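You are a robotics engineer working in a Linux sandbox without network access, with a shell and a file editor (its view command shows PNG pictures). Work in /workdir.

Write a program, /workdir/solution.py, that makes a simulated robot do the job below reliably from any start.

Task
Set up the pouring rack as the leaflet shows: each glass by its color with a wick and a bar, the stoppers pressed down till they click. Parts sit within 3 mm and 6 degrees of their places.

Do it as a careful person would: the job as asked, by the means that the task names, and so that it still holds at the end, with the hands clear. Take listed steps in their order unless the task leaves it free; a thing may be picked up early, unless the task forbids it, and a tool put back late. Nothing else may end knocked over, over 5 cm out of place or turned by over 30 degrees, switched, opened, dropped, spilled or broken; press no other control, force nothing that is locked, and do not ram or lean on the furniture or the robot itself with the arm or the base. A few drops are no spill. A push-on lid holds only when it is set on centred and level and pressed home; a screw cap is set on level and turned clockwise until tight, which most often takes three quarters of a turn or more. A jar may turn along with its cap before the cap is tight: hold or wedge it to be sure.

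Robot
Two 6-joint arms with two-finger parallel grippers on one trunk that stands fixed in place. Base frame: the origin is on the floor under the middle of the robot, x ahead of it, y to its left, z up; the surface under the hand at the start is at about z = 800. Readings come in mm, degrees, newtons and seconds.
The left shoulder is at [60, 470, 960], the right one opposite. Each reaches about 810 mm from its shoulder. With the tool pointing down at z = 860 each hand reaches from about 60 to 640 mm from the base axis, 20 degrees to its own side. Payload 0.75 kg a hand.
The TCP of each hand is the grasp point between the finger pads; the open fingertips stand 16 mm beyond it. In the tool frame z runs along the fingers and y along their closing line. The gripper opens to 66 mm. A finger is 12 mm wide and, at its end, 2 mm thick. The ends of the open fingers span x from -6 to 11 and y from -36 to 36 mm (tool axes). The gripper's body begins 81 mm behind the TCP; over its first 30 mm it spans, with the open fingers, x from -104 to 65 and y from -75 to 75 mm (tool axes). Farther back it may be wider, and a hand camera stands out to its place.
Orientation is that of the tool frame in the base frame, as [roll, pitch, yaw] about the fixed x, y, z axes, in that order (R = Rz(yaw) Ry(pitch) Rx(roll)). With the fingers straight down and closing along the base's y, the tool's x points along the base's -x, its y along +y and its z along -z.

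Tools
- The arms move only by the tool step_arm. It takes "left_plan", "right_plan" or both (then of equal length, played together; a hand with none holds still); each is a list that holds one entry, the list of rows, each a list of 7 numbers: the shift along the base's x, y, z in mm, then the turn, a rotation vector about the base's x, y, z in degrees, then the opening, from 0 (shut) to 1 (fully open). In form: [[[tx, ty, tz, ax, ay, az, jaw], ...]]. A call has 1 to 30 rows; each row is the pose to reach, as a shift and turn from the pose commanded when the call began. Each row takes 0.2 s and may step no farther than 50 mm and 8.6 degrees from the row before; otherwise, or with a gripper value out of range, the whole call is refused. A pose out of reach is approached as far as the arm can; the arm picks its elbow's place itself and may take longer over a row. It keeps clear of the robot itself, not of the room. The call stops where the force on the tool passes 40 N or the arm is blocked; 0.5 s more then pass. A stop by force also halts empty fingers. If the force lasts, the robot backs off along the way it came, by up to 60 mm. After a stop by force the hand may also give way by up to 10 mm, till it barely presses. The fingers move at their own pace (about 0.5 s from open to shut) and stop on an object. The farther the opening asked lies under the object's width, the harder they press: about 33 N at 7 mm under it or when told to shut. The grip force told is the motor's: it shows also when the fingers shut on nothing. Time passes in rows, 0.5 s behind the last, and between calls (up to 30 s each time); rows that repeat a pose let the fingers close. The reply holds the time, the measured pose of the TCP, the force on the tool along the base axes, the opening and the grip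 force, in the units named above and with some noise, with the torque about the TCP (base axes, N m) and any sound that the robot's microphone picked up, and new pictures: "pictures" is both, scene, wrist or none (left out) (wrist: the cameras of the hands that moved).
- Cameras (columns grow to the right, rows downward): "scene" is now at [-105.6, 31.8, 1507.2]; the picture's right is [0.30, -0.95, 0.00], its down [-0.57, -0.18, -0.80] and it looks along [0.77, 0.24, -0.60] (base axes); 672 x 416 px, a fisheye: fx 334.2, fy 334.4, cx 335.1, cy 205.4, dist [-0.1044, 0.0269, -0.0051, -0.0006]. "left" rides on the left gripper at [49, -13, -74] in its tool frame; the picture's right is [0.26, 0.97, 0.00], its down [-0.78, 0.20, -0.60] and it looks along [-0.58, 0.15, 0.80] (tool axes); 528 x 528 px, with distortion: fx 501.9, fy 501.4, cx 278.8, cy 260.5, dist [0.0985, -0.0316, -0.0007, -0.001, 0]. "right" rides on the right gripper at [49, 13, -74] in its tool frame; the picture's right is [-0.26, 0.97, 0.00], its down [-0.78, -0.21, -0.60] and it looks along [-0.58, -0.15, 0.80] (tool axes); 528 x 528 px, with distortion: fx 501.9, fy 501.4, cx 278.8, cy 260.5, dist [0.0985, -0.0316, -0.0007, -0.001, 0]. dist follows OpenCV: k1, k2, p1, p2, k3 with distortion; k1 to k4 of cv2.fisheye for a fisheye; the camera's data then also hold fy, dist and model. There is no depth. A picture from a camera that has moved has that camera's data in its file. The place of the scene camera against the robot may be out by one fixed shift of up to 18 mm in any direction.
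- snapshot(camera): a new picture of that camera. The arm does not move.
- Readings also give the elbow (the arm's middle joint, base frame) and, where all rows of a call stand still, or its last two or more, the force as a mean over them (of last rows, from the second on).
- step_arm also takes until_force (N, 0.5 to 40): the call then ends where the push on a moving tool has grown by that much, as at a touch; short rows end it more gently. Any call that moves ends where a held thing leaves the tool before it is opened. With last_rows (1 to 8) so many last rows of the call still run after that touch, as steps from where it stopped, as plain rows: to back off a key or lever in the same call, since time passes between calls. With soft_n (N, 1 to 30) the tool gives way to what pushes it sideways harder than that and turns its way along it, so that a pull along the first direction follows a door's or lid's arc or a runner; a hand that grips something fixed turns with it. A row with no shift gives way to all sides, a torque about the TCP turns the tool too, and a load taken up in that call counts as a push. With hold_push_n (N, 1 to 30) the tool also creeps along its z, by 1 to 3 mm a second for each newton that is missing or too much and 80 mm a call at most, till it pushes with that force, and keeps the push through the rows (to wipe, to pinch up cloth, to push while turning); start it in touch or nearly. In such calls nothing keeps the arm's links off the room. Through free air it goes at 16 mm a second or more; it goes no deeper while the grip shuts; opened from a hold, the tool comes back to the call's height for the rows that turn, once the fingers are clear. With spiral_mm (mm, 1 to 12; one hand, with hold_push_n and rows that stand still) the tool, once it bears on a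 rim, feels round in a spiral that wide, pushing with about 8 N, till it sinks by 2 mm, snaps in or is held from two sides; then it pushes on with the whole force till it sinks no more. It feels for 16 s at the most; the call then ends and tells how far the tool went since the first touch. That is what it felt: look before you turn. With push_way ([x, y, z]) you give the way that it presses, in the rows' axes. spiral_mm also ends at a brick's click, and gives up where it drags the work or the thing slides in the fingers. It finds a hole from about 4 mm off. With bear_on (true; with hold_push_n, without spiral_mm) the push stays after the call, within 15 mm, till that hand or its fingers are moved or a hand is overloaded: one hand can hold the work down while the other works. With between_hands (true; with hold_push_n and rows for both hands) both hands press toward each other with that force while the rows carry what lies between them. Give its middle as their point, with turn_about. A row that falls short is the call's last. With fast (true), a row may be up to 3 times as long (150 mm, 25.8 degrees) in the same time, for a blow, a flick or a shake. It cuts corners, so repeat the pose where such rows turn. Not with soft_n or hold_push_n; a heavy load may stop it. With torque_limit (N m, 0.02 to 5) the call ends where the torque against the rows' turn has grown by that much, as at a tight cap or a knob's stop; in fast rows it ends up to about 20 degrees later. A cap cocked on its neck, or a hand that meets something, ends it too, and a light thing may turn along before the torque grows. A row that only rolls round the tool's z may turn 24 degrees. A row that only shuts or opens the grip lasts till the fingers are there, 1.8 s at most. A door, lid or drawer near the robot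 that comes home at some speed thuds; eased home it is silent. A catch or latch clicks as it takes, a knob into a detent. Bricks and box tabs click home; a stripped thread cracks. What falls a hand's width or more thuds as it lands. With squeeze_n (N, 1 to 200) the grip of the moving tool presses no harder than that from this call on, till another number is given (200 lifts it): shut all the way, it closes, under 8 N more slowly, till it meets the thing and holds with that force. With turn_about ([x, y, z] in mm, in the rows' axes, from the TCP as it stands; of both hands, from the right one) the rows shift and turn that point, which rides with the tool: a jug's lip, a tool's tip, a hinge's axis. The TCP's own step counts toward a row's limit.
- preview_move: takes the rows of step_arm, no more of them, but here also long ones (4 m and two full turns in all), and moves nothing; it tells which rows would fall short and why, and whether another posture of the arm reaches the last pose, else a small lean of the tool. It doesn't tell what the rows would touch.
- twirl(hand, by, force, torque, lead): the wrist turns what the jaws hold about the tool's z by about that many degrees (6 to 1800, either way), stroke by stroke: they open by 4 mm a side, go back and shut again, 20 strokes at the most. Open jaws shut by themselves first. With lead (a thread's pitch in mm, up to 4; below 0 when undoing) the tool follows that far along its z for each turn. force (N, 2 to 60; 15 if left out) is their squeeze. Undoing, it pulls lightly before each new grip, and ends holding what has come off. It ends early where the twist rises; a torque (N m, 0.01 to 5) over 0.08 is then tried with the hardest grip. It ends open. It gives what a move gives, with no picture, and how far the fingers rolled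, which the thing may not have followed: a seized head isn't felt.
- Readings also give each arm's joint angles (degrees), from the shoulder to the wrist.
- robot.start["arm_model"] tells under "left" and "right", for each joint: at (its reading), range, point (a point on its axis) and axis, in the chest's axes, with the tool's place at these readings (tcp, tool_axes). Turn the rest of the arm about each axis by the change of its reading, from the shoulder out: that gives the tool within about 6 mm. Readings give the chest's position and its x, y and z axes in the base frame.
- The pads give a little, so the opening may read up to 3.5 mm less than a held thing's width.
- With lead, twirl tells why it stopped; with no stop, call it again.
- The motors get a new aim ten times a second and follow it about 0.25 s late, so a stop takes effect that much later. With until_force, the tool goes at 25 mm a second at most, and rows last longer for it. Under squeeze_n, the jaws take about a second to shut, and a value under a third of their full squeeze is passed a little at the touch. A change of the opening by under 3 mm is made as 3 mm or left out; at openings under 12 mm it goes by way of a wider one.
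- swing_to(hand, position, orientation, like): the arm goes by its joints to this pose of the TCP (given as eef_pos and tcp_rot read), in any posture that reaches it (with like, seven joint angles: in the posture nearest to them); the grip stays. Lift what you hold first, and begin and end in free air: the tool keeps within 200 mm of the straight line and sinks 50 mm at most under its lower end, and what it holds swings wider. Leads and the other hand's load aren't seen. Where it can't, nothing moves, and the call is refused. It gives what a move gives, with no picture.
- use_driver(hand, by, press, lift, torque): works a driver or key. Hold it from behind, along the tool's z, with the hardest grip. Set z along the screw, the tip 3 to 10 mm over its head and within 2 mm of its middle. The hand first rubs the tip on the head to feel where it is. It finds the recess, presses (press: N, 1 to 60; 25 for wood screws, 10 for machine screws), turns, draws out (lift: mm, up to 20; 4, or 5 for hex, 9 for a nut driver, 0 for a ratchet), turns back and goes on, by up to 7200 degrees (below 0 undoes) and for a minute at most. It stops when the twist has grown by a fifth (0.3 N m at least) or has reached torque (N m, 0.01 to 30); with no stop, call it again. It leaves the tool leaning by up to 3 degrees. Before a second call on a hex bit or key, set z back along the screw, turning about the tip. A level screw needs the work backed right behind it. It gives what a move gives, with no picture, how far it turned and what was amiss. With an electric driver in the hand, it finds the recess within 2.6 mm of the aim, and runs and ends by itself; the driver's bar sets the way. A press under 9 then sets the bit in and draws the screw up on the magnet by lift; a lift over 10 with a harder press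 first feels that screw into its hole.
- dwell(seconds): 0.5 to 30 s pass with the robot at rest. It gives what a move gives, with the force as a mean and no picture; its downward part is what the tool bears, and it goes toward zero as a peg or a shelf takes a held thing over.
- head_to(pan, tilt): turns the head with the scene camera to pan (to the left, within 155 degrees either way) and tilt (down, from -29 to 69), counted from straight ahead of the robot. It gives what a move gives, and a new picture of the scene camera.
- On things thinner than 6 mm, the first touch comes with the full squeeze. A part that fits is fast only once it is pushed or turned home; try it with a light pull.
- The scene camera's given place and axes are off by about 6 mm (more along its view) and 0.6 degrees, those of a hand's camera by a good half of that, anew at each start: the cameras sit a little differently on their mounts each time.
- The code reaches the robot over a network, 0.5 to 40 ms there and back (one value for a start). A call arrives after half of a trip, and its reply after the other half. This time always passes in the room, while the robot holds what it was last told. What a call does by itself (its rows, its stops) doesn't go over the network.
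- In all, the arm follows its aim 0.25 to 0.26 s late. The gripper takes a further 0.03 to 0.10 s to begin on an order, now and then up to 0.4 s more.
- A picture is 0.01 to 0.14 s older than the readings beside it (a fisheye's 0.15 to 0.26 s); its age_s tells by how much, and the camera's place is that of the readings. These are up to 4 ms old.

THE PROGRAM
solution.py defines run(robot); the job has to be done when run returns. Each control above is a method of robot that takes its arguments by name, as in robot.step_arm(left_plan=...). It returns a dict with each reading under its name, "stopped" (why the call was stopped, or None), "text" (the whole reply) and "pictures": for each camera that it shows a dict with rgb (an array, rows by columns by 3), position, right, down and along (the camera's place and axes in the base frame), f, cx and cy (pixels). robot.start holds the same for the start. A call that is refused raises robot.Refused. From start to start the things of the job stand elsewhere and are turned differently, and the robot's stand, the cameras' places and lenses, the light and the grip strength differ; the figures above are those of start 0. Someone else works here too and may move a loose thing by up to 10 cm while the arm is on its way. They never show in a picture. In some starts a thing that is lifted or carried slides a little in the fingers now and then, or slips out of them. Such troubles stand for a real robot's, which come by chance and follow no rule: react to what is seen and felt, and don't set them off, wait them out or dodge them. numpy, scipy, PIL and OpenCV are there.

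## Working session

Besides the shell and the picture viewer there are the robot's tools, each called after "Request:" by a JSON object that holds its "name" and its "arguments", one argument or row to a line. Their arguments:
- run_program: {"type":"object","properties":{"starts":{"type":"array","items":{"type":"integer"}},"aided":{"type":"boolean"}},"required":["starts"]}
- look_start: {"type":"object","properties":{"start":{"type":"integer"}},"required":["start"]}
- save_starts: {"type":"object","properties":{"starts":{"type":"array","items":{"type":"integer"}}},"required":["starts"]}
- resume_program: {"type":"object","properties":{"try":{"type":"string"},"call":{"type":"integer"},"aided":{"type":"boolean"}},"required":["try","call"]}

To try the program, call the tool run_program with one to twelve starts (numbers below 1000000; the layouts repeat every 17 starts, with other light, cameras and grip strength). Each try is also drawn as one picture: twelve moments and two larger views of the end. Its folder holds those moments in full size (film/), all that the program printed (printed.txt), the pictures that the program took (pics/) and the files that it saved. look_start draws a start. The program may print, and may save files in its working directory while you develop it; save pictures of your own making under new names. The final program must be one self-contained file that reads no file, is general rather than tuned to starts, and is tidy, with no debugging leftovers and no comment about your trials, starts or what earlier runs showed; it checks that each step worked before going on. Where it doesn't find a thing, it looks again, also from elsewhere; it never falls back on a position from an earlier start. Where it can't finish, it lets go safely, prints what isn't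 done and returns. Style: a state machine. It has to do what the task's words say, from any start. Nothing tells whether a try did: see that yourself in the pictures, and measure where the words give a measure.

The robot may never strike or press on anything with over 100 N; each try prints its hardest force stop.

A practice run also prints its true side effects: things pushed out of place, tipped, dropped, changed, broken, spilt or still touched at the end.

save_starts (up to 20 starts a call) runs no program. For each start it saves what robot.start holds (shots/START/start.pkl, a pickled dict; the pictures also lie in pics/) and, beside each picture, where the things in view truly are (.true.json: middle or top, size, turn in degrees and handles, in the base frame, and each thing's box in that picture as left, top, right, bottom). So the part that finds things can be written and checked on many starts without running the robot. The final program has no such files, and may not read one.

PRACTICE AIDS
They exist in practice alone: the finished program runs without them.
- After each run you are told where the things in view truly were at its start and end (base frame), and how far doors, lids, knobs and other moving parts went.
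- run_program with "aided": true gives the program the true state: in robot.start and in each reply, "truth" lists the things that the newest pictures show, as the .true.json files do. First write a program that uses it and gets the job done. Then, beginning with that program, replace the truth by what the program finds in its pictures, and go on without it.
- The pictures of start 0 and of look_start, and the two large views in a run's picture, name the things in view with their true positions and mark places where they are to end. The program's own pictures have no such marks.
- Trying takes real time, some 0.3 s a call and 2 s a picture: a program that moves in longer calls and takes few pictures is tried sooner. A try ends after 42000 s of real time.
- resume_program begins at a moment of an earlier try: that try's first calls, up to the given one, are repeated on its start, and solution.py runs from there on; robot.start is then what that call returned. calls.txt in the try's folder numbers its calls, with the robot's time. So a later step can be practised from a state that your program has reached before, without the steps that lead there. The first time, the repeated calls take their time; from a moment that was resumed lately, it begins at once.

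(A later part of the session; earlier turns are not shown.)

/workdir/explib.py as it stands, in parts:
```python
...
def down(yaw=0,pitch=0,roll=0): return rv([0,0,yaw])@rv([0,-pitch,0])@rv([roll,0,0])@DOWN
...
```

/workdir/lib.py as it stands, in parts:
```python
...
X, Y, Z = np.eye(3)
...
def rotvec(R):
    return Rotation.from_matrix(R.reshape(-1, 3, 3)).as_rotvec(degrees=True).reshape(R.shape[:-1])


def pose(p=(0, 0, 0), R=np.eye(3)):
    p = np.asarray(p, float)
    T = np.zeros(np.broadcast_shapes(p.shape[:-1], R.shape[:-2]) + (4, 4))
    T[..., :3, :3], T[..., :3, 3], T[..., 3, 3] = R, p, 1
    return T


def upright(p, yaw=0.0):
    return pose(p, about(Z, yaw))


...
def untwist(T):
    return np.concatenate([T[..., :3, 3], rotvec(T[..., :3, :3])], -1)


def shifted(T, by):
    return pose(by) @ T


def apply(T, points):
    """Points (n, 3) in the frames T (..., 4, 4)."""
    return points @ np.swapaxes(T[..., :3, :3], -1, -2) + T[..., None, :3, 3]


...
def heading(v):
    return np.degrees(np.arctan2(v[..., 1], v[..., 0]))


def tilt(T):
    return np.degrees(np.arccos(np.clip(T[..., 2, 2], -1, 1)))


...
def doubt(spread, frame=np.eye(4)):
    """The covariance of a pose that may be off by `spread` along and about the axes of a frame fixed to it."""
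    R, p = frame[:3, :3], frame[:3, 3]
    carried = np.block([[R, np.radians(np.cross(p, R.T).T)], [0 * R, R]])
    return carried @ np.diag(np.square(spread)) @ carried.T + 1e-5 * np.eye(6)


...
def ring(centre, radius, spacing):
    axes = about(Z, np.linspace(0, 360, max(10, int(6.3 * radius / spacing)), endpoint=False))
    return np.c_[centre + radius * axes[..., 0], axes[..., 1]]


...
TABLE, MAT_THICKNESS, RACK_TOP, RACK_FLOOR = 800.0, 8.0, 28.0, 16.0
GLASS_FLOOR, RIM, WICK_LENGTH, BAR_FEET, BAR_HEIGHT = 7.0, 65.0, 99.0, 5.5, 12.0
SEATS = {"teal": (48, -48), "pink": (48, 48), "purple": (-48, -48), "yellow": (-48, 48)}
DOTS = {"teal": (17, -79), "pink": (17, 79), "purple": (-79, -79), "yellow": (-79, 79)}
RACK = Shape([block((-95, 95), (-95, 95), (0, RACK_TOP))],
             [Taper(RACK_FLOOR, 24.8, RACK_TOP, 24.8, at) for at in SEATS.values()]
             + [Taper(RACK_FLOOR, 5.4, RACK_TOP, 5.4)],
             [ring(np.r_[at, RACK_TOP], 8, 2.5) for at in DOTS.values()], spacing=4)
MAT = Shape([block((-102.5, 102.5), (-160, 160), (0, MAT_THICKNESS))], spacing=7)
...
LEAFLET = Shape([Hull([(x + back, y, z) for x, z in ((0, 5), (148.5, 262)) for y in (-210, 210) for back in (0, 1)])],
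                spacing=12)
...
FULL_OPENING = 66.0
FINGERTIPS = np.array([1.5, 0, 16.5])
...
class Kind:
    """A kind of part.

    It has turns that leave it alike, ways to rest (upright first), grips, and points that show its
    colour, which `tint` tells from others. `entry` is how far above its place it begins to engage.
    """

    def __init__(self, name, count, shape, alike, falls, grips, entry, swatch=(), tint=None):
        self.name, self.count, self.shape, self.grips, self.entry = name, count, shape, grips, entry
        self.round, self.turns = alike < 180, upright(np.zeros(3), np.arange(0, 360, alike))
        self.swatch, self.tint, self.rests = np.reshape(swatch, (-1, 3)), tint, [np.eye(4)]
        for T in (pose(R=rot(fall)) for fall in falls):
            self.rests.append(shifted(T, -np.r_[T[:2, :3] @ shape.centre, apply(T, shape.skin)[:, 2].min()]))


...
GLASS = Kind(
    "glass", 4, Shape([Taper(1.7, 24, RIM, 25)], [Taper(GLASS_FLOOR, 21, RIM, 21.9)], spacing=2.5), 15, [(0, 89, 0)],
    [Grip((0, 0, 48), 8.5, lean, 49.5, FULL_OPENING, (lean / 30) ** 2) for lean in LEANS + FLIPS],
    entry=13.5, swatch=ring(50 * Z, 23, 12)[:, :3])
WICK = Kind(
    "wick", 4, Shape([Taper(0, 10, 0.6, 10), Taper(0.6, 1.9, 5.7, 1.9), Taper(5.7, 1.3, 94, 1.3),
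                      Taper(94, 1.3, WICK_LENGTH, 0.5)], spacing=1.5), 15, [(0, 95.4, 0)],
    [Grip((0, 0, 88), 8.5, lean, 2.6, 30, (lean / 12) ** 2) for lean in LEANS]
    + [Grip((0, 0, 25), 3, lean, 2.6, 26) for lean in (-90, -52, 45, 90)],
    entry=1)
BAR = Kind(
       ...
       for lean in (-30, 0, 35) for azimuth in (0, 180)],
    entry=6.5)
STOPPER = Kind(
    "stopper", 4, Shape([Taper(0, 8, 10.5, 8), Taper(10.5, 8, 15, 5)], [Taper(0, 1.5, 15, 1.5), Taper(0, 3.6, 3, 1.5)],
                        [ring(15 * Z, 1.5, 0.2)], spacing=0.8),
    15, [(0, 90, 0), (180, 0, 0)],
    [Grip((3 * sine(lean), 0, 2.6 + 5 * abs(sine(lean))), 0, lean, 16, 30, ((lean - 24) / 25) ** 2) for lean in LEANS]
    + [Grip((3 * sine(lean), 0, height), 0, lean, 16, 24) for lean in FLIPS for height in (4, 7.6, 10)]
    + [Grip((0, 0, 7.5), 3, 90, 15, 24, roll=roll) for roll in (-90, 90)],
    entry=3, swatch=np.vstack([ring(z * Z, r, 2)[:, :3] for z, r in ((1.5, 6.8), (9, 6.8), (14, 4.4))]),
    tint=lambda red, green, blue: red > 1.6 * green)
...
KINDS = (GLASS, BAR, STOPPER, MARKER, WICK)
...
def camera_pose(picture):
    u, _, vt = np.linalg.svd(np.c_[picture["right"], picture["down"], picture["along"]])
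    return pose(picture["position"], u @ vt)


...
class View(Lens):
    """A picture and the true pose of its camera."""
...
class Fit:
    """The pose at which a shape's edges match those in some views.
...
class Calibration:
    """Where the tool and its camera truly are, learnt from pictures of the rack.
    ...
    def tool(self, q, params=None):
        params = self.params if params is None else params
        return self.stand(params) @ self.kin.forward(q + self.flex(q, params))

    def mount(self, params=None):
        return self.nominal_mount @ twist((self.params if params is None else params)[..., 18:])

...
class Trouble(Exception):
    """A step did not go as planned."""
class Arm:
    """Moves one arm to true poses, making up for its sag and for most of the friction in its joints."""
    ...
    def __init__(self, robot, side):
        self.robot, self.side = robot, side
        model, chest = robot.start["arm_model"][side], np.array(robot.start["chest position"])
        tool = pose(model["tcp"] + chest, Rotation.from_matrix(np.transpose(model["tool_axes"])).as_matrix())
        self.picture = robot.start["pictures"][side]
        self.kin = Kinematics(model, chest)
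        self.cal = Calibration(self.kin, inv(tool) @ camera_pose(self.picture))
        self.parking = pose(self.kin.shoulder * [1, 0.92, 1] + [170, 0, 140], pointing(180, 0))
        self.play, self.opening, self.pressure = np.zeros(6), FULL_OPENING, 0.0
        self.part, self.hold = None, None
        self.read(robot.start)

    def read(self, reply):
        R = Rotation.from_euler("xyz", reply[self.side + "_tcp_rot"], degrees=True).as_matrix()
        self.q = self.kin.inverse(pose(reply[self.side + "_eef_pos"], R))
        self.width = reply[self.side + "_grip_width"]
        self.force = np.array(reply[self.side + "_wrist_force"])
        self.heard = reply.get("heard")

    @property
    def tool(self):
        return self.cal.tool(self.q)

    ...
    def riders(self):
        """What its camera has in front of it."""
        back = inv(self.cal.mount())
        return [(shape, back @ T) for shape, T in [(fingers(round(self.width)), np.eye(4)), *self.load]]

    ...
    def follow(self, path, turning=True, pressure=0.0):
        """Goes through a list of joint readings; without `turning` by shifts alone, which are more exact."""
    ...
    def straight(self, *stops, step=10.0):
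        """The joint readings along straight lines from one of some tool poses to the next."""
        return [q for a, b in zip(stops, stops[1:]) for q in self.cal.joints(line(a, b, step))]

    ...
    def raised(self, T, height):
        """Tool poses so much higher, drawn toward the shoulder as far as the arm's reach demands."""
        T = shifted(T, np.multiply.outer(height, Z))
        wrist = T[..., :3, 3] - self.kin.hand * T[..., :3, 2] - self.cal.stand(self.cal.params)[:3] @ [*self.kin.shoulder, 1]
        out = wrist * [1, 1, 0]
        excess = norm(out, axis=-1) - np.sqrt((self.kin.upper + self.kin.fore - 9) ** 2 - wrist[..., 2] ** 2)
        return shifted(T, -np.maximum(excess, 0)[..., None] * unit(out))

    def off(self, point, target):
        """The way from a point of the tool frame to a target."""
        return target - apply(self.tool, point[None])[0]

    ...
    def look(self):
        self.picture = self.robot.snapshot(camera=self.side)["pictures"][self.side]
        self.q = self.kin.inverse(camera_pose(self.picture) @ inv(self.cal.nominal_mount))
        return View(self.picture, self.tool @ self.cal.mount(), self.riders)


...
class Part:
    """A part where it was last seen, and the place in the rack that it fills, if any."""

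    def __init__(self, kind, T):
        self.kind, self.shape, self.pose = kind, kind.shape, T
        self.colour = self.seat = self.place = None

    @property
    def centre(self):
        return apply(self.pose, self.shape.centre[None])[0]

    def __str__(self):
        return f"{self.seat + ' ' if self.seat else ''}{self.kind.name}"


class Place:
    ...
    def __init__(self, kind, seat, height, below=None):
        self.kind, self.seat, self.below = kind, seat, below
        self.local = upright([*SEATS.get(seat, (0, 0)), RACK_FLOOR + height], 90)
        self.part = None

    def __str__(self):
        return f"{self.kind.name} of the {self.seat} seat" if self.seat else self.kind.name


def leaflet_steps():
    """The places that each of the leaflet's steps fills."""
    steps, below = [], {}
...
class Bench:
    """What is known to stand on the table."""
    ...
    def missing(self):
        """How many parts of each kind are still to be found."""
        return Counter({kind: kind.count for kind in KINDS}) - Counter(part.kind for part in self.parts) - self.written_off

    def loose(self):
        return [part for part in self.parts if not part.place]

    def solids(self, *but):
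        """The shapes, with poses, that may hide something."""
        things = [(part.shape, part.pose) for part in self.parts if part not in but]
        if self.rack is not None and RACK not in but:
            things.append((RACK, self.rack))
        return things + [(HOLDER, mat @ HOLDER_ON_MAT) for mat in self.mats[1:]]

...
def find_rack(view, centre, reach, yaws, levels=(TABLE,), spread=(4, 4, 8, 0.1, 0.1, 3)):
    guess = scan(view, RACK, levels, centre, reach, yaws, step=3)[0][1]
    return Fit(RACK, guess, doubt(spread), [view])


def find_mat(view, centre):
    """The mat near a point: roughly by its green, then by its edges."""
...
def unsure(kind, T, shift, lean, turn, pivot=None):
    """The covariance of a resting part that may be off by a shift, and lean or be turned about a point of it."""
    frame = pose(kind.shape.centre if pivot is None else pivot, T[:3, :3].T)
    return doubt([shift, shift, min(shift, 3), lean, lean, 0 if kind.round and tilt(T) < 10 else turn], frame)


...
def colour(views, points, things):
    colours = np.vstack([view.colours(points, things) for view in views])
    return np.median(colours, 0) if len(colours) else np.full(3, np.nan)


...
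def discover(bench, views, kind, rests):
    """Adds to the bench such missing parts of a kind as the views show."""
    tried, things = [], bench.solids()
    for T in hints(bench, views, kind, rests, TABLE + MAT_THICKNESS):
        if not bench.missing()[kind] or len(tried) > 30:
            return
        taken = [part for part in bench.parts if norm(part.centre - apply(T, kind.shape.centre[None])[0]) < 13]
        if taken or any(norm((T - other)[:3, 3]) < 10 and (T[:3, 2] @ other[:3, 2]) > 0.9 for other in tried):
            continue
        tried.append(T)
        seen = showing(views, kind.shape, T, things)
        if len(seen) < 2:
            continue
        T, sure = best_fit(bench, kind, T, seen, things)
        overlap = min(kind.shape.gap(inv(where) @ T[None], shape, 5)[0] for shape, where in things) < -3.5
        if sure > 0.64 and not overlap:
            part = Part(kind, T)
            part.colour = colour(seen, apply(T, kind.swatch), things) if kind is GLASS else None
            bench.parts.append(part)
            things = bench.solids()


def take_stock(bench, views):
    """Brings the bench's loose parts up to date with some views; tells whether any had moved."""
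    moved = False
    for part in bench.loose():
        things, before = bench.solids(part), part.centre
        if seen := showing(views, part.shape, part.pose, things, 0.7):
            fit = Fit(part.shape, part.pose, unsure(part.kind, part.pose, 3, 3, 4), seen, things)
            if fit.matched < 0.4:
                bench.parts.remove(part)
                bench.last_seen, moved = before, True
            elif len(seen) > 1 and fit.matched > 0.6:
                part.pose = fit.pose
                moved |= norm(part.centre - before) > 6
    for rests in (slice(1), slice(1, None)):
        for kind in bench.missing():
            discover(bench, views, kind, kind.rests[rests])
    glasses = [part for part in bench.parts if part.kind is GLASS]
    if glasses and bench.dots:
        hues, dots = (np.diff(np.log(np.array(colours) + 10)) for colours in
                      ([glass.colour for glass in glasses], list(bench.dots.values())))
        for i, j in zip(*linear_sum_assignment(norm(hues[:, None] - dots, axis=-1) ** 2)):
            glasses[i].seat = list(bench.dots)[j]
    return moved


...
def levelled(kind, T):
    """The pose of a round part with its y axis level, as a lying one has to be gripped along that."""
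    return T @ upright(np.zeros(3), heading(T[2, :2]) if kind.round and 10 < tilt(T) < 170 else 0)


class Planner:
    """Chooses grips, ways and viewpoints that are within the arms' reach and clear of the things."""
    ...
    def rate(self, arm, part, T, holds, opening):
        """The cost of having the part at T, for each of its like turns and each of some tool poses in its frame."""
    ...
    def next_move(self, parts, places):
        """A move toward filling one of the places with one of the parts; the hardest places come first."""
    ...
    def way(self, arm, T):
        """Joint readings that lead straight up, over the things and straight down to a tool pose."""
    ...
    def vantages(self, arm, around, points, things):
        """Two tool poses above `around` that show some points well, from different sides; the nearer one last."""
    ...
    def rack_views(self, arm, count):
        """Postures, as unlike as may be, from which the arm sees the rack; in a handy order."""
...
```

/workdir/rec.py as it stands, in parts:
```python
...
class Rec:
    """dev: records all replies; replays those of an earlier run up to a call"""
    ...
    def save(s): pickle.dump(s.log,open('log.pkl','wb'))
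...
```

```bash
cd /workdir && ls; ls tmp/src_ctx3; cat exp.py | head -120
```

```text
build.py
dev.py
dv.py
exp.py
exp_head.py
expb.py
explib.py
kin.py
lib.py
mont.py
pics
plot.py
rackfit.py
rec.py
runs
shots
solution.py
src
start0
tmp
vis.py
00_head.py
10_geometry.py
20_shapes.py
25_parts.py
30_vision.py
40_arm.py
REPLAY=('011',104)
O=np.zeros(3)
def over(a,T,z=1000):
    if a.tool[2,3]<z-20: a.glide(shifted(a.tool,[0,0,z-a.tool[2,3]]),20)
    assert jmove(a,shifted(T,[0,0,max(0,z-T[2,3])]))
def pick(R,a,shape,P,point,az,lean,opening,name,up=45):
    G=pose(point,pointing(az,lean))@pose([-1.5,0,-8]); 
    a.grip(66); over(a,P@G); a.glide(shifted(P@G,[0,0,up+40]),20); v1=snap(R,a,name)
    f=Fit(shape,P,np.array([3,3,2,.3,.3,3 if shape in(BAR,MARKER) else 0]),[v1]); P=f.pose
    a.glide(shifted(P@G,[0,0,up])); v2=snap(R,a,name)
    f=Fit(shape,P,np.array([2,2,2,.3,.3,2 if shape in(BAR,MARKER) else 0]),[v1,v2]); P=f.pose; print(len(R.log),name,untwist(P),'%.2f'%f.matched)
    a.grip(opening); a.close_in(O,(P@G)[:3,3],(up-5,20,8,0),.12); T=a.tool; a.grip(0); print('width',a.width,'moved',untwist(inv(T)@a.tool),'F',a.force)
    H=inv(a.tool)@P; a.slide([0,0,25]); a.glide(shifted(a.tool,[0,0,70])); v=snap(R,a,name+'held')
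    f=Fit(shape,a.tool@H,np.array([1.5,1.5,1.5,2,2,2 if shape in(BAR,MARKER) else 0]),[v]); H2=inv(a.tool)@f.pose
    print('in hand',untwist(inv(H)@H2),'%.2f %d'%(f.matched,f.count),np.sqrt(np.diag(f.covariance)),'w',a.width); return H2,G
def ok(a,T):
    q=a.cal.joints(T); return (q[...,2]>30)&(q[...,2]<150)&(abs(q[...,3])<130)&(q[...,4]<115)&(q[...,4]>20)&(abs(q[...,5])<165),q
def show(R,a,b,H,name):
    over(a,a.tool,1050)
    Rs=Rotation.random(20000,random_state=1).as_matrix(); c=np.array([380,-40,1080.]); n=-Rs[:,:,2]
    T=pose(c,Rs)@inv(H); good,q=ok(a,T); good&=(n[:,1]>.7)&(n[:,2]>.1)&(T[:,1,2]>.4)
    k=np.flatnonzero(good)[abs(q[good]-a.q).max(1).argmin()]; jmove(a,T[k]); n=n[k]
    Rb=Rotation.random(20000,random_state=2).as_matrix(); ax=Rb@b.cal.mount()[:3,2]; Tb=pose(c-55*ax,Rb); good,q=ok(b,Tb)
    for lo,hi in((.97,1),(.8,.85)):
        g=good&(-ax@n>lo)&(-ax@n<hi)&(Rb[:,1,2]<-.2); k=np.flatnonzero(g)[abs(q[g]-b.q).max(1).argmin()]
        jmove(b,shifted(Tb[k],[0,90,0])); b.glide(Tb[k]); snap(R,b,name+'under'); b.glide(shifted(Tb[k],[0,90,0]))
def thread(R,r,shape,H,goal,W,things,name,under,offs):
    T=goal@inv(H); over(r,T); r.glide(shifted(T,offs[0])); vs=[snap(R,r,name+'over')]
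    r.glide(shifted(T,offs[1])); vs.append(snap(R,r,name+'over'))
    f=Fit(shape,r.tool@H,np.array([1.5,1.5,1.5,2,2,2*(shape is BAR)]),vs[-1:]); print(len(R.log),'slip',untwist(inv(r.tool@H)@f.pose)); H=inv(r.tool)@f.pose
    f=Fit(WICK,W,np.array([1.5,1.5,1.5,.6,.6,0]),vs,things); print('wick by right',untwist(inv(W)@f.pose),f.matched,f.count); W=f.pose
    tip=apply(W,np.array([[0,0,99.]]))[0]; hole=apply(H,np.array([[0,0,under]]))[0]
    r.close_in(hole,tip+1*Z,(28,14,6,2.5,0),.12); snap(R,r,name+'over')
    descend(r,hole,tip-8*Z,2); snap(R,r,name+'in'); return hole,tip,W
def go(R):
    tr=R.start['truth']; get=lambda n:[t for t in tr if t['name']==n]
    t=get('pouring rack')[0]; rack=upright([*t['centre'][:2],800],t['yaw']+90)
    l,r=Arm(R,'left'),Arm(R,'right')
    park={'left':pose([230,430,1100],pointing(180,0)),'right':pose([230,-430,1100],pointing(180,0))}
    jmove(l,park['left']); jmove(r,park['right'])
    R.head_to(pan=0,tilt=48)
    calibrate(R,r,rack); jmove(r,park['right']); calibrate(R,l,rack)
    at=lambda t,yaw=0:upright([*t['centre'][:2],t['foot_top_z'][0]],yaw)
    seat=rack@pose([-48,48,16])
    P=at(get('yellow votive glass')[0]); H,G=pick(R,l,GLASS,P,[0,0,48],heading(P[:3,3]-l.kin.shoulder)+180,0,66,'glass',50)
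    goal=seat@upright(O,heading(seat[:3,3]-l.kin.shoulder)-heading(P[:3,3]-l.kin.shoulder)); T=goal@inv(H)
    over(l,T); l.glide(shifted(T,[0,0,50])); l.close_in(H[:3,3],goal[:3,3]+13*Z)
    descend(l,H[:3,3],goal[:3,3]+.5*Z,2); l.grip(66); l.slide(45*Z); v=snap(R,l,'glassput'); f=Fit(GLASS,seat,np.array([2,2,3,1,1,0]),[v],[(RACK,rack)]); print('glass put',untwist(inv(seat)@f.pose),f.matched)
    P=at(min(get('votive wick'),key=lambda t:t['centre'][1])); H,G=pick(R,l,WICK,P,[0,0,88],heading(P[:3,3]-l.kin.shoulder)+180,0,30,'wick',35)
    goal=seat@upright([0,0,7],heading(seat[:3,3]-l.kin.shoulder)-heading(P[:3,3]-l.kin.shoulder)); T=goal@inv(H)
    over(l,T,1020); l.glide(shifted(T,[0,0,80])); snap(R,l,'wickover'); l.glide(shifted(T,[0,0,40])); l.close_in(H[:3,3],goal[:3,3]+1*Z); snap(R,l,'wickover')
    l.grip(30); l.slide(45*Z); l.grip(66); vs=[snap(R,l,'wickput')]
    jmove(l,viewpose(l,seat[:3,3]+70*Z,170,110,0)); vs.append(snap(R,l,'wickput'))
    f=Fit(WICK,goal,np.array([2,2,3,2,2,0]),vs,[(GLASS,seat)]); print(len(R.log),'wick put',untwist(inv(goal)@f.pose),f.matched); W=f.pose
    jmove(l,park['left'])
    t=min(get('wick bar'),key=lambda t:abs(t['centre'][1]+239)); P=at(t,wrap(t['yaw'],180))
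    H,G=pick(R,r,BAR,P,np.array([-28.5,0,5])-8.5*pointing(0,35)[:,2],0,35,26,'bar')
    goal=seat@upright([0,0,59.5],90); hole,tip,W=thread(R,r,BAR,H,goal,W,[(GLASS,seat)],'bar',5.5,[[25,0,75],[-10,-22,70]])
    r.close_in(hole,np.r_[seat[:2,3],seat[2,3]+65],(20,13,6,2.5,0),.1); print(r.force); snap(R,r,'barin'); r.grip(26); r.slide(60*Z); r.grip(66); v=snap(R,r,'barput')
    f=Fit(BAR,goal,np.array([2,2,1,1,1,3]),[v]); print(len(R.log),'bar put',untwist(inv(goal)@f.pose),f.matched); B=f.pose
    t=[t for t in get('wick stopper') if t['tilt']<10][0]; P=at(t)
    H,G=pick(R,r,STOPPER,P,np.array([0,0,5.5])-8.5*pointing(70,35)[:,2]+[*(3*pointing(70,0)[:2,0]),0],70,35,32,'stopper')
    goal=upright(B[:3,3]+12*Z,20); hole,tip,W=thread(R,r,STOPPER,H,goal,W,[(GLASS,seat),(BAR,B)],'stop',0,[[20,-32,70],[-15,-32,65]])
    r.close_in(hole,goal[:3,3]+4*Z,(16,11,5,0),.1); print(len(R.log),r.force)
    for i in range(16):
        q=r.cal.joints(shifted(r.tool,r.off(hole,goal[:3,3]))); rep=r.follow([q,q],pressure=2.5*i)
        print(i,r.off(hole,goal[:3,3]),r.force,tilt(r.tool@H).round(1),[k for k in rep if 'left' not in k and 'right' not in k][5:])
        if 'click' in rep['text']: print([x for x in rep['text'].split('\n') if 'click' in x]); break
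    snap(R,r,'stopin'); r.follow([r.q,r.q]); print(r.force); r.grip(32); r.slide(50*Z); snap(R,r,'stopput')
    t=get('scent marker')[0]; P=at(t,wrap(t['yaw'],180)); print(len(R.log))
    H,G=pick(R,r,MARKER,P,[0,0,92],180,0,34,'marker',40)
    goal=rack@upright([0,0,16],90); T=goal@inv(H); over(r,T,1040); r.glide(shifted(T,[0,25,60])); v=snap(R,r,'markover')
    f=Fit(RACK,rack,np.array([1.5,1.5,1,.2,.2,.5]),[v],[(GLASS,seat),(MARKER,r.tool@H)]); print('rack',untwist(inv(rack)@f.pose),f.matched,f.count)
    r.close_in(H[:3,3],goal[:3,3]+14*Z); snap(R,r,'markover')
    for h in (10,6,2,0): descend(r,H[:3,3],goal[:3,3]+h*Z,1)
    snap(R,r,'markover'); r.grip(34); r.slide(50*Z); snap(R,r,'markput')
```

```bash
cd /workdir && export OMP_NUM_THREADS=1 OPENBLAS_NUM_THREADS=1 && cp -r src tmp/src_ctx4 && python3 - <<'E'
def sub(f,*pairs):
    s=open(f).read()
    for a,b in pairs:
        assert s.count(a)==1,(f,a,s.count(a))
        s=s.replace(a,b)
    open(f,'w').write(s)
sub('src/40_arm.py',
('''        self.part, self.hold = None, None
        self.read(robot.start)
''','''        self.part = self.hold = self.taken = None
        self.sounds = []
        self.read(robot.start)
'''),
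('''        self.heard = reply.get("heard")
''','''        if reply.get("heard"):
            self.sounds.append(reply["heard"])
'''),
('''    def off(self, point, target):''','''    def rise(self, height):
        self.follow(self.straight(self.tool, self.raised(self.tool, height)))

    def off(self, point, target):'''),
('''        return View(self.picture, self.tool @ self.cal.mount(), self.riders)
''','''        view = View(self.picture, self.tool @ self.cal.mount(), self.riders[:1])
        if self.part:
            self.check_hold(view)
            view.riders = self.riders
        return view

    def check_hold(self, view):
        """Finds how the part sits in the fingers, between which it may have slid or swung."""
        for guess, slide, swing in ((self.taken, 2, 5), (self.hold, 4, 10), (self.hold, 8, 25)):
            prior = doubt([slide, 0.4, slide, 0.8, swing, 1], inv(guess) @ pose(FINGERTIPS - 6 * Z))
            fit = Fit(self.part.shape, self.tool @ guess, prior, [view])
            if fit.matched > 0.5:
                self.hold = inv(self.tool) @ fit.pose
                self.taken = self.taken if guess is self.taken else self.hold
                return
        raise Trouble(f"the {self.part} is not seen in the fingers")

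    def held(self, point):
        """Where a point of the held part is in the tool frame."""
        return apply(self.hold, point[None])[0]
'''))
sub('src/50_bench.py',
('''    """A part where it was last seen, and the place in the rack that it fills, if any."""
''','''    """A part: its pose when last seen (None while it is held), and the place in the rack that it fills, if any."""
'''),
('''        return [part for part in self.parts if not part.place]
''','''        return [part for part in self.parts if not part.place and part.pose is not None]

    def lose(self, part, where):
        self.parts.remove(part)
        self.last_seen = where
'''),
('''for part in self.parts if part not in but]''','''for part in self.parts if part not in but and part.pose is not None]'''),
('''        self.part = None

    def __str__''','''        self.part = None

    @property
    def glass(self):
        """The lowest place of its seat."""
        return self.below.glass if self.below else self

    def __str__'''))
sub('src/55_find.py',
('''        taken = [part for part in bench.parts if norm(part.centre - apply(T, kind.shape.centre[None])[0]) < 13]
''','''        taken = any(norm(apply(where, shape.centre[None]) - apply(T, kind.shape.centre[None])) < 13
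                    for shape, where in things)
'''),
('''                bench.parts.remove(part)
                bench.last_seen, moved = before, True
''','''                bench.lose(part, before)
                moved = True
'''),
('''    glasses = [part for part in bench.parts if part.kind is GLASS]
    if glasses and bench.dots:
        hues, dots = (np.diff(np.log(np.array(colours) + 10)) for colours in
                      ([glass.colour for glass in glasses], list(bench.dots.values())))
        for i, j in zip(*linear_sum_assignment(norm(hues[:, None] - dots, axis=-1) ** 2)):
            glasses[i].seat = list(bench.dots)[j]
''','''    glasses = [part for part in bench.parts if part.kind is GLASS and not part.seat]
    seats = [seat for seat in SEATS if all(part.seat != seat for part in bench.parts)]
    if glasses:
        hues, dots = (np.diff(np.log(np.array(colours) + 10)) for colours in
                      ([glass.colour for glass in glasses], [bench.dots[seat] for seat in seats]))
        for i, j in zip(*linear_sum_assignment(norm(hues[:, None] - dots, axis=-1) ** 2)):
            glasses[i].seat = seats[j]
'''))
E
cat > src/70_job.py <<'E'


# ------------------------------------------------------------------------------------- the job

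class Job:
    """The state machine. Each state is a method that returns the next one; Trouble leads to `recover`."""

    PATIENCE = 25
    GOOD_SHIFT, GOOD_TURN = 2.4, 4.5

    def __init__(self, robot):
        self.robot = robot
        self.arms = [Arm(robot, side) for side in ("left", "right")]
        self.bench, self.steps = Bench(), leaflet_steps()
        self.planner = Planner(self.bench, self.arms)
        self.arm = self.move = None
        self.troubles = 0

    def run(self):
        state = self.overview
        while state:
            try:
                state = state()
            except Trouble as trouble:
                print(f"{state.__name__}: {trouble}")
                self.troubles += 1
                state = None if state == self.finish else self.finish if self.troubles > 0 else self.recover
        undone = [str(place) for step in self.steps for place in step if not place.part]
        print("Not done: " + ", ".join(undone) if undone else "The rack is set up.")

    # ---- moving and looking

    def travel(self, T):
        self.arm.follow(self.planner.way(self.arm, T))

    def use(self, arm):
        """Parks the arm that was at work, unless it goes on."""
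        if self.arm and self.arm is not arm:
            self.travel(self.arm.parking)
        self.arm = arm

    def look_from(self, T):
        self.travel(T)
        return self.arm.look()

    def look_at(self, points, around, *but):
        """Two close views of some points, from above the tool pose `around`."""
        return [self.look_from(T) for T in self.planner.vantages(self.arm, around, points, self.bench.solids(*but))]

    def look_over(self, arm, spots):
        self.use(arm)
        arm.grip(FULL_OPENING)
        return [self.look_from(T) for T in self.planner.tour(arm, spots)]

    def steer(self, point, target, tolerance):
        """Brings a point of the held part down on a target, and checks by a look that it is there."""
        arm = self.arm
        self.travel(shifted(pose(target, self.move.to[:3, :3]) @ pose(-point) @ inv(arm.hold), 30 * Z))
        for _ in range(4):
            arm.close_in(arm.held(point), target, (self.move.to @ inv(arm.hold))[:3, :3], 18)
            arm.look()
            if norm(arm.off(arm.held(point), target)[:2]) < tolerance:
                return
        raise Trouble(f"the {arm.part} does not come over its place")

    # ---- states

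    def overview(self):
        """Finds the rack, the mats and the leaflet with the head's camera."""
        for arm in (*self.arms, None):
            self.use(arm)
        for pan, tilt_ in ((0, 48), (-12, 54), (12, 42)):
            picture = self.robot.head_to(pan=pan, tilt=tilt_)["pictures"]["scene"]
            view = View(picture, camera_pose(picture))
            rack = find_rack(view, (400, -40), 240, range(0, 360, 4))
            view.pose[2, 3] += TABLE - rack.pose[2, 3]
            mats = [find_mat(view, rack.pose[:2, 3] + [0, side * 300]) for side in (1, -1)]
            leaflet = Fit(LEAFLET, shifted(mats[1].pose, [130, 25, 0]), doubt([15, 25, 0.1, 0.1, 1, 4]), [view])
            if min(fit.matched for fit in (rack, *mats, leaflet)) > 0.5:
                self.bench.rack, self.bench.leaflet, *self.bench.mats = (
                    upright([*fit.pose[:2, 3], TABLE], heading(fit.pose[:3, 0])) for fit in (rack, leaflet, *mats))
                return self.calibrate
        raise Trouble("the rack and the mats are not found")

    def calibrate(self):
        """Each arm learns from pictures of the rack where its tool truly is. They show the dots' colours, too."""
        rack = self.bench.rack
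        for arm in reversed(self.arms):
            self.use(arm)
            views = []
            for T in self.planner.rack_views(arm, 12):
                view = self.look_from(T)
                doubtful = 1 + 4 * (len(arm.cal.sightings) < 3)
                fit = find_rack(view, rack[:2, 3], 15 * doubtful, heading(rack[:3, 0]) + np.arange(-6, 7, 3),
                                TABLE + np.arange(-doubtful, doubtful + 1) * 7, (4, 4, 6, 2, 2, 2))
                if fit.matched > 0.55:
                    arm.cal.add(arm.q, rack, inv(view.pose) @ fit.pose, fit.covariance)
                    view.pose = rack @ inv(fit.pose) @ view.pose
                    views.append(view)
            if len(views) < 7:
                raise Trouble(f"the {arm.side} hand's camera does not show the rack")
        self.bench.dots = {seat: colour(views, apply(rack, ring(np.r_[at, RACK_TOP], 4, 2)[:, :3]), ())
                           for seat, at in DOTS.items()}
        return self.survey

    def survey(self):
        """Looks over both mats for the parts."""
        mats, views = self.bench.mats, []
        for i, arm in enumerate(self.arms):
            tour = self.look_over(arm, apply(mats[i], np.mgrid[-160:161:40, -220:221:40, 4:5].reshape(3, -1).T))
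            mats[i] = Fit(MAT, mats[i], doubt([4, 4, 1, 0.2, 0.2, 1]), tour).pose
            views += tour
        take_stock(self.bench, views)
        return self.choose

    def search(self):
        """Looks for missing parts, in ever wider rounds; gives them up after that."""
        bench = self.bench
        areas = [(mat[:3, 3], 280) for mat in bench.mats] + [(bench.rack[:3, 3], 220)]
        if bench.last_seen is not None:
            areas.sort(key=lambda area: norm(area[0] - bench.last_seen))
            areas.insert(0, (bench.last_seen, 130))
        for centre, radius in areas:
            grid = np.mgrid[-1:1:11j, -1:1:11j, 0:1].reshape(3, -1).T
            spots = np.r_[centre[:2], TABLE + 4] + radius * grid[norm(grid, axis=1) < 1.1]
            arm = min(self.arms, key=lambda arm: norm(centre - arm.kin.shoulder))
            take_stock(bench, self.look_over(arm, spots))
            if not bench.missing():
                break
        bench.written_off += bench.missing()
        return self.choose

    def choose(self):
        """Decides on the next move, in the leaflet's order."""
        bench, planner = self.bench, self.planner
        if bench.missing():
            return self.search
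        places = next(filter(None, ([place for place in step if not place.part] for step in self.steps)), None)
        if not places:
            return self.finish
        parts = [part for part in bench.loose() if part.kind is places[0].kind]
        self.move = parts and planner.next_move(parts, places)
        return self.locate if self.move else self.finish

    def locate(self):
        """Looks closely at the part, and sees whether anything has been moved."""
        move, part = self.move, self.move.part
        self.use(move.arm)
        move.arm.grip(FULL_OPENING)
        views = self.look_at(apply(part.pose, part.shape.skin), part.pose @ move.turn @ move.grip.pose, part)
        return self.choose if take_stock(self.bench, views) else self.pick

    def pick(self):
        arm, part, grip = self.arm, self.move.part, self.move.grip
        T = levelled(part.kind, part.pose) @ self.move.turn @ grip.pose
        arm.grip(grip.opening)
        self.travel(shifted(T, 40 * Z))
        arm.close_in(FINGERTIPS, apply(T, FINGERTIPS[None])[0], T[:3, :3], 18)
        arm.grip(0)
        if not max(grip.width - 4.5, 0.6) < arm.width < grip.width + 2.5:
            raise Trouble(f"the fingers shut to {arm.width} mm on the {part}")
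        arm.part, part.pose = part, None
        arm.hold = arm.taken = inv(grip.pose)
        arm.rise(40)
        arm.look()
        return self.carry

    def carry(self):
        """Takes the part to above its place, and measures that anew by the rack or by the glass."""
        arm, move, bench = self.arm, self.move, self.bench
        kind, place = arm.part.kind, move.place
        costs = self.planner.rate(arm, arm.part, move.to, inv(arm.hold)[None], move.grip.opening)[:, 0]
        if not np.isfinite(costs.min()):
            raise Trouble(f"the {arm.part} cannot be set down as it is held")
        move.to = move.to @ kind.turns[costs.argmin()]
        if not place:
            return self.insert
        around = shifted(move.to @ inv(arm.hold), kind.start * Z)
        if place.below:
            glass = place.glass.part
            points = apply(glass.pose, ring(RIM * Z, 25, 8)[:, :3])
            if kind is not WICK:
                points = np.vstack([points, apply(glass.pose, np.outer(np.arange(70, 106), Z))])
            views = self.look_at(points, around, glass, place.below.part)
            fit = Fit(GLASS.shape, glass.pose, doubt([1.5, 1.5, 1, 0.3, 0.3, 0]), views, bench.solids(glass))
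            seen = fit.pose @ pose(RIM * Z)
            known = bench.rack @ place.glass.local @ pose(RIM * Z)
        else:
            points = apply(move.to, ring((RACK_TOP - RACK_FLOOR) * Z, 25 if place.seat else 6, 2)[:, :3])
            views = self.look_at(points, around, RACK)
            fit = Fit(RACK, bench.rack, doubt([2, 2, 1, 0.1, 0.1, 0.5]), views, bench.solids(RACK))
            seen, known = fit.pose @ place.local, bench.rack @ place.local
        if fit.matched < 0.45:
            raise Trouble(f"the place for the {place} is not seen")
        move.to[:3, 3] = (bench.rack @ place.local + seen - known)[:3, 3]
        if kind.mouth is None:
            return self.insert
        wick = next(other.part for other in self.steps[1] if other.seat == place.seat)
        fit = Fit(WICK.shape, wick.pose, unsure(WICK, wick.pose, 1, 1.5, 0), views, bench.solids(wick))
        if fit.matched < 0.45:
            raise Trouble(f"the wick of the {place.seat} seat is not seen")
        wick.pose = fit.pose
        return self.thread

    def thread(self):
        """Sets the hole of a bar or a stopper on the wick's tip and slides it down."""
        arm, move = self.arm, self.move
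        kind = arm.part.kind
        wick = next(other.part for other in self.steps[1] if other.seat == move.place.seat)
        tip = apply(wick.pose, WICK_LENGTH * Z[None])[0]
        self.steer(kind.mouth, tip + 1.5 * Z, 1.5)
        if arm.lower(arm.held(kind.mouth), tip - 9 * Z) > 3:
            raise Trouble(f"the {arm.part} does not go on the wick")
        arm.close_in(arm.held(np.zeros(3)), move.to[:3, 3] + kind.entry * Z, (move.to @ inv(arm.hold))[:3, :3], 15)
        return self.seat

    def insert(self):
        kind, move = self.arm.part.kind, self.move
        self.steer(np.zeros(3), move.to[:3, 3] + (kind.entry if move.place else 3) * Z, 1.0 if move.place else 3)
        return self.seat

    def seat(self):
        """Lowers the part the last of the way."""
        arm, move = self.arm, self.move
        left = arm.lower(arm.held(np.zeros(3)), move.to[:3, 3])
        if move.place and arm.part.kind is STOPPER:
            return self.click
        if left > 3:
            raise Trouble(f"the {arm.part} stops {left:.0f} mm above its place")
        return self.release

    def click(self):
        """Presses the stopper down ever harder till it clicks."""
        arm = self.arm
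        arm.sounds.clear()
        for pressure in range(4, 33, 4):
            arm.follow([arm.q, arm.q], pressure=pressure)
            if arm.sounds:
                break
        arm.follow([arm.q, arm.q])
        if not arm.sounds:
            raise Trouble("the stopper does not click")
        return self.release

    def release(self):
        arm, part = self.arm, self.arm.part
        part.pose, arm.part = arm.tool @ arm.hold, None
        arm.grip(self.move.grip.opening)
        arm.rise(45)
        arm.grip(FULL_OPENING)
        return self.verify if self.move.place else self.choose

    def verify(self):
        """Checks that the part stays in its place."""
        move, part, bench = self.move, self.move.part, self.bench
        views = self.look_at(apply(move.to, part.shape.skin), move.to @ inv(self.arm.hold), part)
        fit = Fit(part.shape, move.to, unsure(part.kind, move.to, 2, 3, 4), views, bench.solids(part))
        if fit.matched < 0.45:
            bench.lose(part, move.to[:3, 3])
            raise Trouble(f"the {move.place} is not seen in its place")
        part.pose = fit.pose
        shift, turn = norm(part.centre - apply(move.to, part.shape.centre[None])[0]), norm(untwist(inv(move.to) @ fit.pose)[3:])
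        if shift > self.GOOD_SHIFT or turn > self.GOOD_TURN:
            raise Trouble(f"the {move.place} is off by {shift:.1f} mm and {turn:.1f} degrees")
        part.place, move.place.part = move.place, part
        return self.choose

    def recover(self):
        return self.finish

    def finish(self):
        self.use(None)


def run(robot):
    Job(robot).run()
E
python3 - <<'E'
def sub(f,*pairs):
    s=open(f).read()
    for a,b in pairs:
        assert s.count(a)==1,(f,a,s.count(a))
        s=s.replace(a,b)
    open(f,'w').write(s)
sub('/workdir/src/25_parts.py',
('''    colour, which `tint` tells from others. `entry` is how far above its place it begins to engage.
''','''    colour, which `tint` tells from others. It begins to engage at `entry` above its place; if it
    goes on a wick, by a hole that opens at `mouth`, it meets that at `start` above its place.
'''),
('''grips, entry, swatch=(), tint=None):
        self.name, self.count, self.shape, self.grips, self.entry = name, count, shape, grips, entry
''','''grips, entry, start=None, mouth=None, swatch=(), tint=None):
        self.name, self.count, self.shape, self.grips = name, count, shape, grips
        self.entry, self.start, self.mouth = entry, start or entry, mouth
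'''),
('    entry=1)','    entry=4, start=45)'),
('    entry=6.5)','    entry=6.5, start=41, mouth=BAR_FEET * Z)'),
('    entry=3, swatch=np','    entry=3, start=34.5, mouth=0 * Z,\n    swatch=np'))
E
cat > dev.py <<'E'
REPLAY=None
import time,builtins
TRACE=[]
def tr(*a): TRACE.append(' '.join(map(str,a)))
def f1(v): return '['+' '.join('%.1f'%x for x in np.ravel(v))+']'
_look=Arm.look
def look(self):
    n=len(self.robot.log)
    try: return _look(self)
    finally:
        self.robot.log[n][2].update(cam=self.tool@self.cal.mount(),tool=self.tool,width=self.width,hold=self.hold,held=self.part and self.part.kind.name)
        if self.part: tr('   hold@%d'%n,f1(untwist(self.hold@JOB.move.grip.pose)),'w',self.width)
Arm.look=look
_fit=Fit.__init__
NAMES={id(RACK):'rack',id(MAT):'mat',id(LEAFLET):'leaflet',**{id(k.shape):k.name for k in KINDS}}
def fit(self,shape,guess,prior,views,things=()):
    _fit(self,shape,guess,prior,views,things); R=JOB.robot
    if R.tag not in('overview','calibrate','survey','search'):
        d=np.r_[apply(self.pose,shape.centre[None])[0]-apply(guess,shape.centre[None])[0],rotvec(self.pose[:3,:3]@guess[:3,:3].T)]
        tr('     fit',NAMES[id(shape)],len(views),'%.2f/%d'%(self.matched,self.count),f1(d))
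        R.log[-1][2].setdefault('fits',[]).append((NAMES[id(shape)],self.pose,self.matched))
Fit.__init__=fit
_ci=Arm.close_in
def close_in(self,point,target,R,height):
    _ci(self,point,target,R,height); tr('   close_in off',f1(self.off(point,target)),'rot',f1(rotvec(self.tool[:3,:3]@R.T)),'F',f1(self.force),'q',self.q.round())
Arm.close_in=close_in
_cmd=Arm.command
def command(self,rows,rest=2):
    try: _cmd(self,rows,rest)
    finally:
        r=self.robot.log[-1][2]; r.update(tool=self.tool,side=self.side)
        if r.get('heard') or self.robot.tag in('click',): tr('   cmd@%d'%(len(self.robot.log)-1),r.get('heard'),'p',self.pressure,f1(self.tool[:3,3]),'F',f1(self.force))
Arm.command=command
_low=Arm.lower
def lower(self,point,target):
    F=self.force; left=_low(self,point,target); tr('   lower off',f1(self.off(point,target)),'dF',f1(self.force-F)); return left
Arm.lower=lower
_add=Calibration.add
def add(self,q,known,seen,cov):
    self.errs=getattr(self,'errs',[])+[norm(untwist(inv(known)@self.tool(q)@self.mount()@seen)[:3])]
    _add(self,q,known,seen,cov)
Calibration.add=add
def traced(name):
    f=getattr(Job,name)
    def g(self):
        self.robot.tag=name; t=time.process_time(); n=len(self.robot.log); m=self.move
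        tr(f'{name}@{n-1}',*([m.part,m.arm.side,'lean',round(np.degrees(np.arctan2(m.grip.pose[0,2],-m.grip.pose[2,2]))),'from',m.part.centre.round(),'tilt',tilt(m.part.pose).round(),'to',m.place or m.to[:3,3].round()] if name=='locate' else []))
        try: return f(self)
        except Trouble as e: tr('TROUBLE',name,len(self.robot.log)-1,e); raise
        finally:
            self.robot.log[-1][2]['bench']=dict(rack=self.bench.rack,mats=list(self.bench.mats),leaflet=self.bench.leaflet,parts=[(p.kind.name,p.pose,p.seat) for p in self.bench.parts if p.pose is not None],placed=[bool(p.place) for p in self.bench.parts if p.pose is not None])
            if name=='calibrate': tr('  ',*[f1(getattr(a.cal,'errs',[])) for a in self.arms])
            if time.process_time()-t>8: tr('   cpu %.0f'%(time.process_time()-t))
    g.__name__=name
    setattr(Job,name,g)
for name in 'overview calibrate survey choose locate pick carry thread insert seat click release verify recover search inspect finish put_down relocate'.split():
    if hasattr(Job,name): traced(name)
def run(robot):
    global JOB
    R=Rec(robot,REPLAY); JOB=Job(R)
    try: JOB.run()
    finally:
        R.save(); open('trace.txt','w').write('\n'.join(TRACE)+'\n'); print('calls',len(R.log),'cpu %.0f'%time.process_time())
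E
python3 build.py rec.py dev.py && python3 -c "import solution" && python3 -m pyflakes lib.py 2>&1 | head
```

```text
python3.13: No module named pyflakes
```

Request:
{"name": "run_program", "arguments": {
  "starts": [0],
  "aided": true
}}

```text
start 0: the program ran to its end; ended at 430 s after 199 calls; force stops 0; side effects: pour teal is still touched; picture: runs/017_start0/film.png
truly, at the start (base frame, mm): pouring rack middle [412.0, 20.0, 814.0], turned -94.0 degrees; pink votive glass middle [501.0, 218.0, 841.0], turned -75.0 degrees; wick bar middle [448.0, -131.0, 811.0], turned -94.0 degrees; teal votive glass middle [503.0, 462.0, 841.0], turned 114.0 degrees; votive wick middle [372.0, 366.0, 857.0], turned -89.0 degrees; wick bar middle [475.0, -205.0, 814.0], turned 0.0 degrees; yellow votive glass middle [468.0, 289.0, 841.0], turned -89.0 degrees; votive wick middle [373.0, 288.0, 857.0], turned -89.0 degrees; wick bar middle [530.0, -283.0, 814.0], turned -95.0 degrees; purple votive glass middle [501.0, 365.0, 841.0], turned -116.0 degrees; votive wick middle [374.0, 210.0, 857.0], turned -89.0 degrees; wick bar middle [489.0, -362.0, 814.0], turned -18.0 degrees; scent marker middle [411.0, -228.0, 857.0], turned 51.0 degrees; wick stopper middle [394.0, -164.0, 815.0], turned 47.0 degrees; wick stopper middle [362.0, -270.0, 815.0], turned -132.0 degrees; wick stopper middle [316.0, -324.0, 807.0], turned -59.0 degrees
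truly, at the end (base frame, mm): pouring rack middle [412.0, 20.0, 814.0], turned -94.0 degrees; pink votive glass middle [501.0, 218.0, 841.0], turned -75.0 degrees; votive wick middle [371.0, 444.0, 857.0], turned -89.0 degrees; wick bar middle [448.0, -131.0, 811.0], turned -94.0 degrees; teal votive glass middle [239.0, 436.0, 1083.0], turned 174.0 degrees; votive wick middle [372.0, 366.0, 857.0], turned -89.0 degrees; wick bar middle [475.0, -205.0, 814.0], turned 0.0 degrees; yellow votive glass middle [468.0, 289.0, 841.0], turned -89.0 degrees; votive wick middle [373.0, 288.0, 857.0], turned -89.0 degrees; wick bar middle [530.0, -283.0, 814.0], turned -95.0 degrees; purple votive glass middle [501.0, 365.0, 841.0], turned -116.0 degrees; votive wick middle [374.0, 210.0, 857.0], turned -89.0 degrees; wick bar middle [489.0, -362.0, 814.0], turned -18.0 degrees; scent marker middle [411.0, -228.0, 857.0], turned 51.0 degrees; wick stopper middle [316.0, -324.0, 807.0], turned -59.0 degrees; wick stopper middle [332.0, -387.0, 815.0], turned -90.0 degrees
insert: the teal glass does not come over its place
Not done: glass of the teal seat, glass of the pink seat, glass of the purple seat, glass of the yellow seat, wick of the teal seat, wick of the pink seat, wick of the purple seat, wick of the yellow seat, bar of the teal seat, bar of the pink seat, bar of the purple seat, bar of the yellow seat, stopper of the teal seat, stopper of the pink seat, stopper of the purple seat, stopper of the yellow seat, marker
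calls 200 cpu 51
```

```bash
cd /workdir; grep -v '^     fit' runs/017_start0/trace.txt; grep '^     fit' runs/017_start0/trace.txt | tail -22
```

```text
overview@0
calibrate@3
   [9.7 1.4 3.2 0.4 1.1 0.7 0.9 0.2 0.4 0.5 0.1 0.3] [34.4 4.5 2.6 1.4 0.6 1.0 0.7 0.7 0.4 0.7 0.3 7.0]
survey@57
   cpu 26
choose@100
search@100
   cpu 18
choose@156
locate@156 teal glass left lean 24 from [497. 458. 841.] tilt 0.0 to glass of the teal seat
pick@162
   close_in off [1.3 0.2 1.7] rot [0.1 0.3 -0.5] F [1.3 -0.7 0.7] q [-11.  34.  83.  21.  78.  46.]
   hold@170 [-1.1 0.9 -2.0 0.0 -0.4 -0.1] w 48.4
carry@170
   hold@173 [-1.1 0.9 -2.0 0.3 -0.3 0.1] w 48.4
   hold@175 [-1.1 0.9 -2.0 0.2 -0.2 0.1] w 48.4
insert@175
   close_in off [0.1 -0.3 1.0] rot [-0.3 -0.2 -0.1] F [-1.0 0.9 0.7] q [-56.  47.  54.  13.  54. 156.]
   hold@181 [-1.1 0.9 -2.0 0.3 -0.1 0.1] w 48.4
   close_in off [0.2 0.4 1.3] rot [0.2 -0.2 0.8] F [-1.1 2.0 0.1] q [-56.  48.  53.  13.  55. 155.]
   hold@186 [-1.1 0.8 -2.0 0.3 -0.0 0.1] w 48.4
   close_in off [0.1 -1.8 2.8] rot [0.1 0.1 -0.3] F [0.3 -1.3 1.1] q [-55.  48.  54.  12.  55. 157.]
   hold@191 [-1.1 0.9 -2.0 0.2 0.0 0.1] w 48.4
   close_in off [0.4 0.1 0.7] rot [-0.1 -0.3 0.7] F [-0.1 1.1 -0.2] q [-56.  48.  53.  13.  55. 155.]
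   hold@196 [-1.1 0.9 -2.0 0.2 0.2 0.0] w 48.4
TROUBLE insert 196 the teal glass does not come over its place
finish@196
     fit glass 2 0.97/301 [-0.5 0.2 -0.7 0.2 0.2 -0.0]
     fit glass 1 0.95/101 [1.7 -1.3 1.4 -0.4 -0.2 0.1]
     fit glass 1 0.85/90 [-2.0 0.4 1.4 0.4 0.1 0.0]
     fit glass 1 0.97/103 [-2.0 0.4 1.4 0.3 -0.0 0.0]
     fit rack 2 0.88/185 [-0.2 -0.1 0.0 -0.1 -0.0 -0.0]
     fit glass 1 0.95/101 [-1.9 0.4 1.4 0.3 -0.1 0.0]
     fit glass 1 0.94/100 [-1.9 0.3 1.4 0.3 -0.1 0.0]
     fit glass 1 0.93/99 [-1.9 0.4 1.4 0.2 -0.2 0.0]
     fit glass 1 0.95/101 [-1.9 0.3 1.4 0.1 -0.3 0.0]
```

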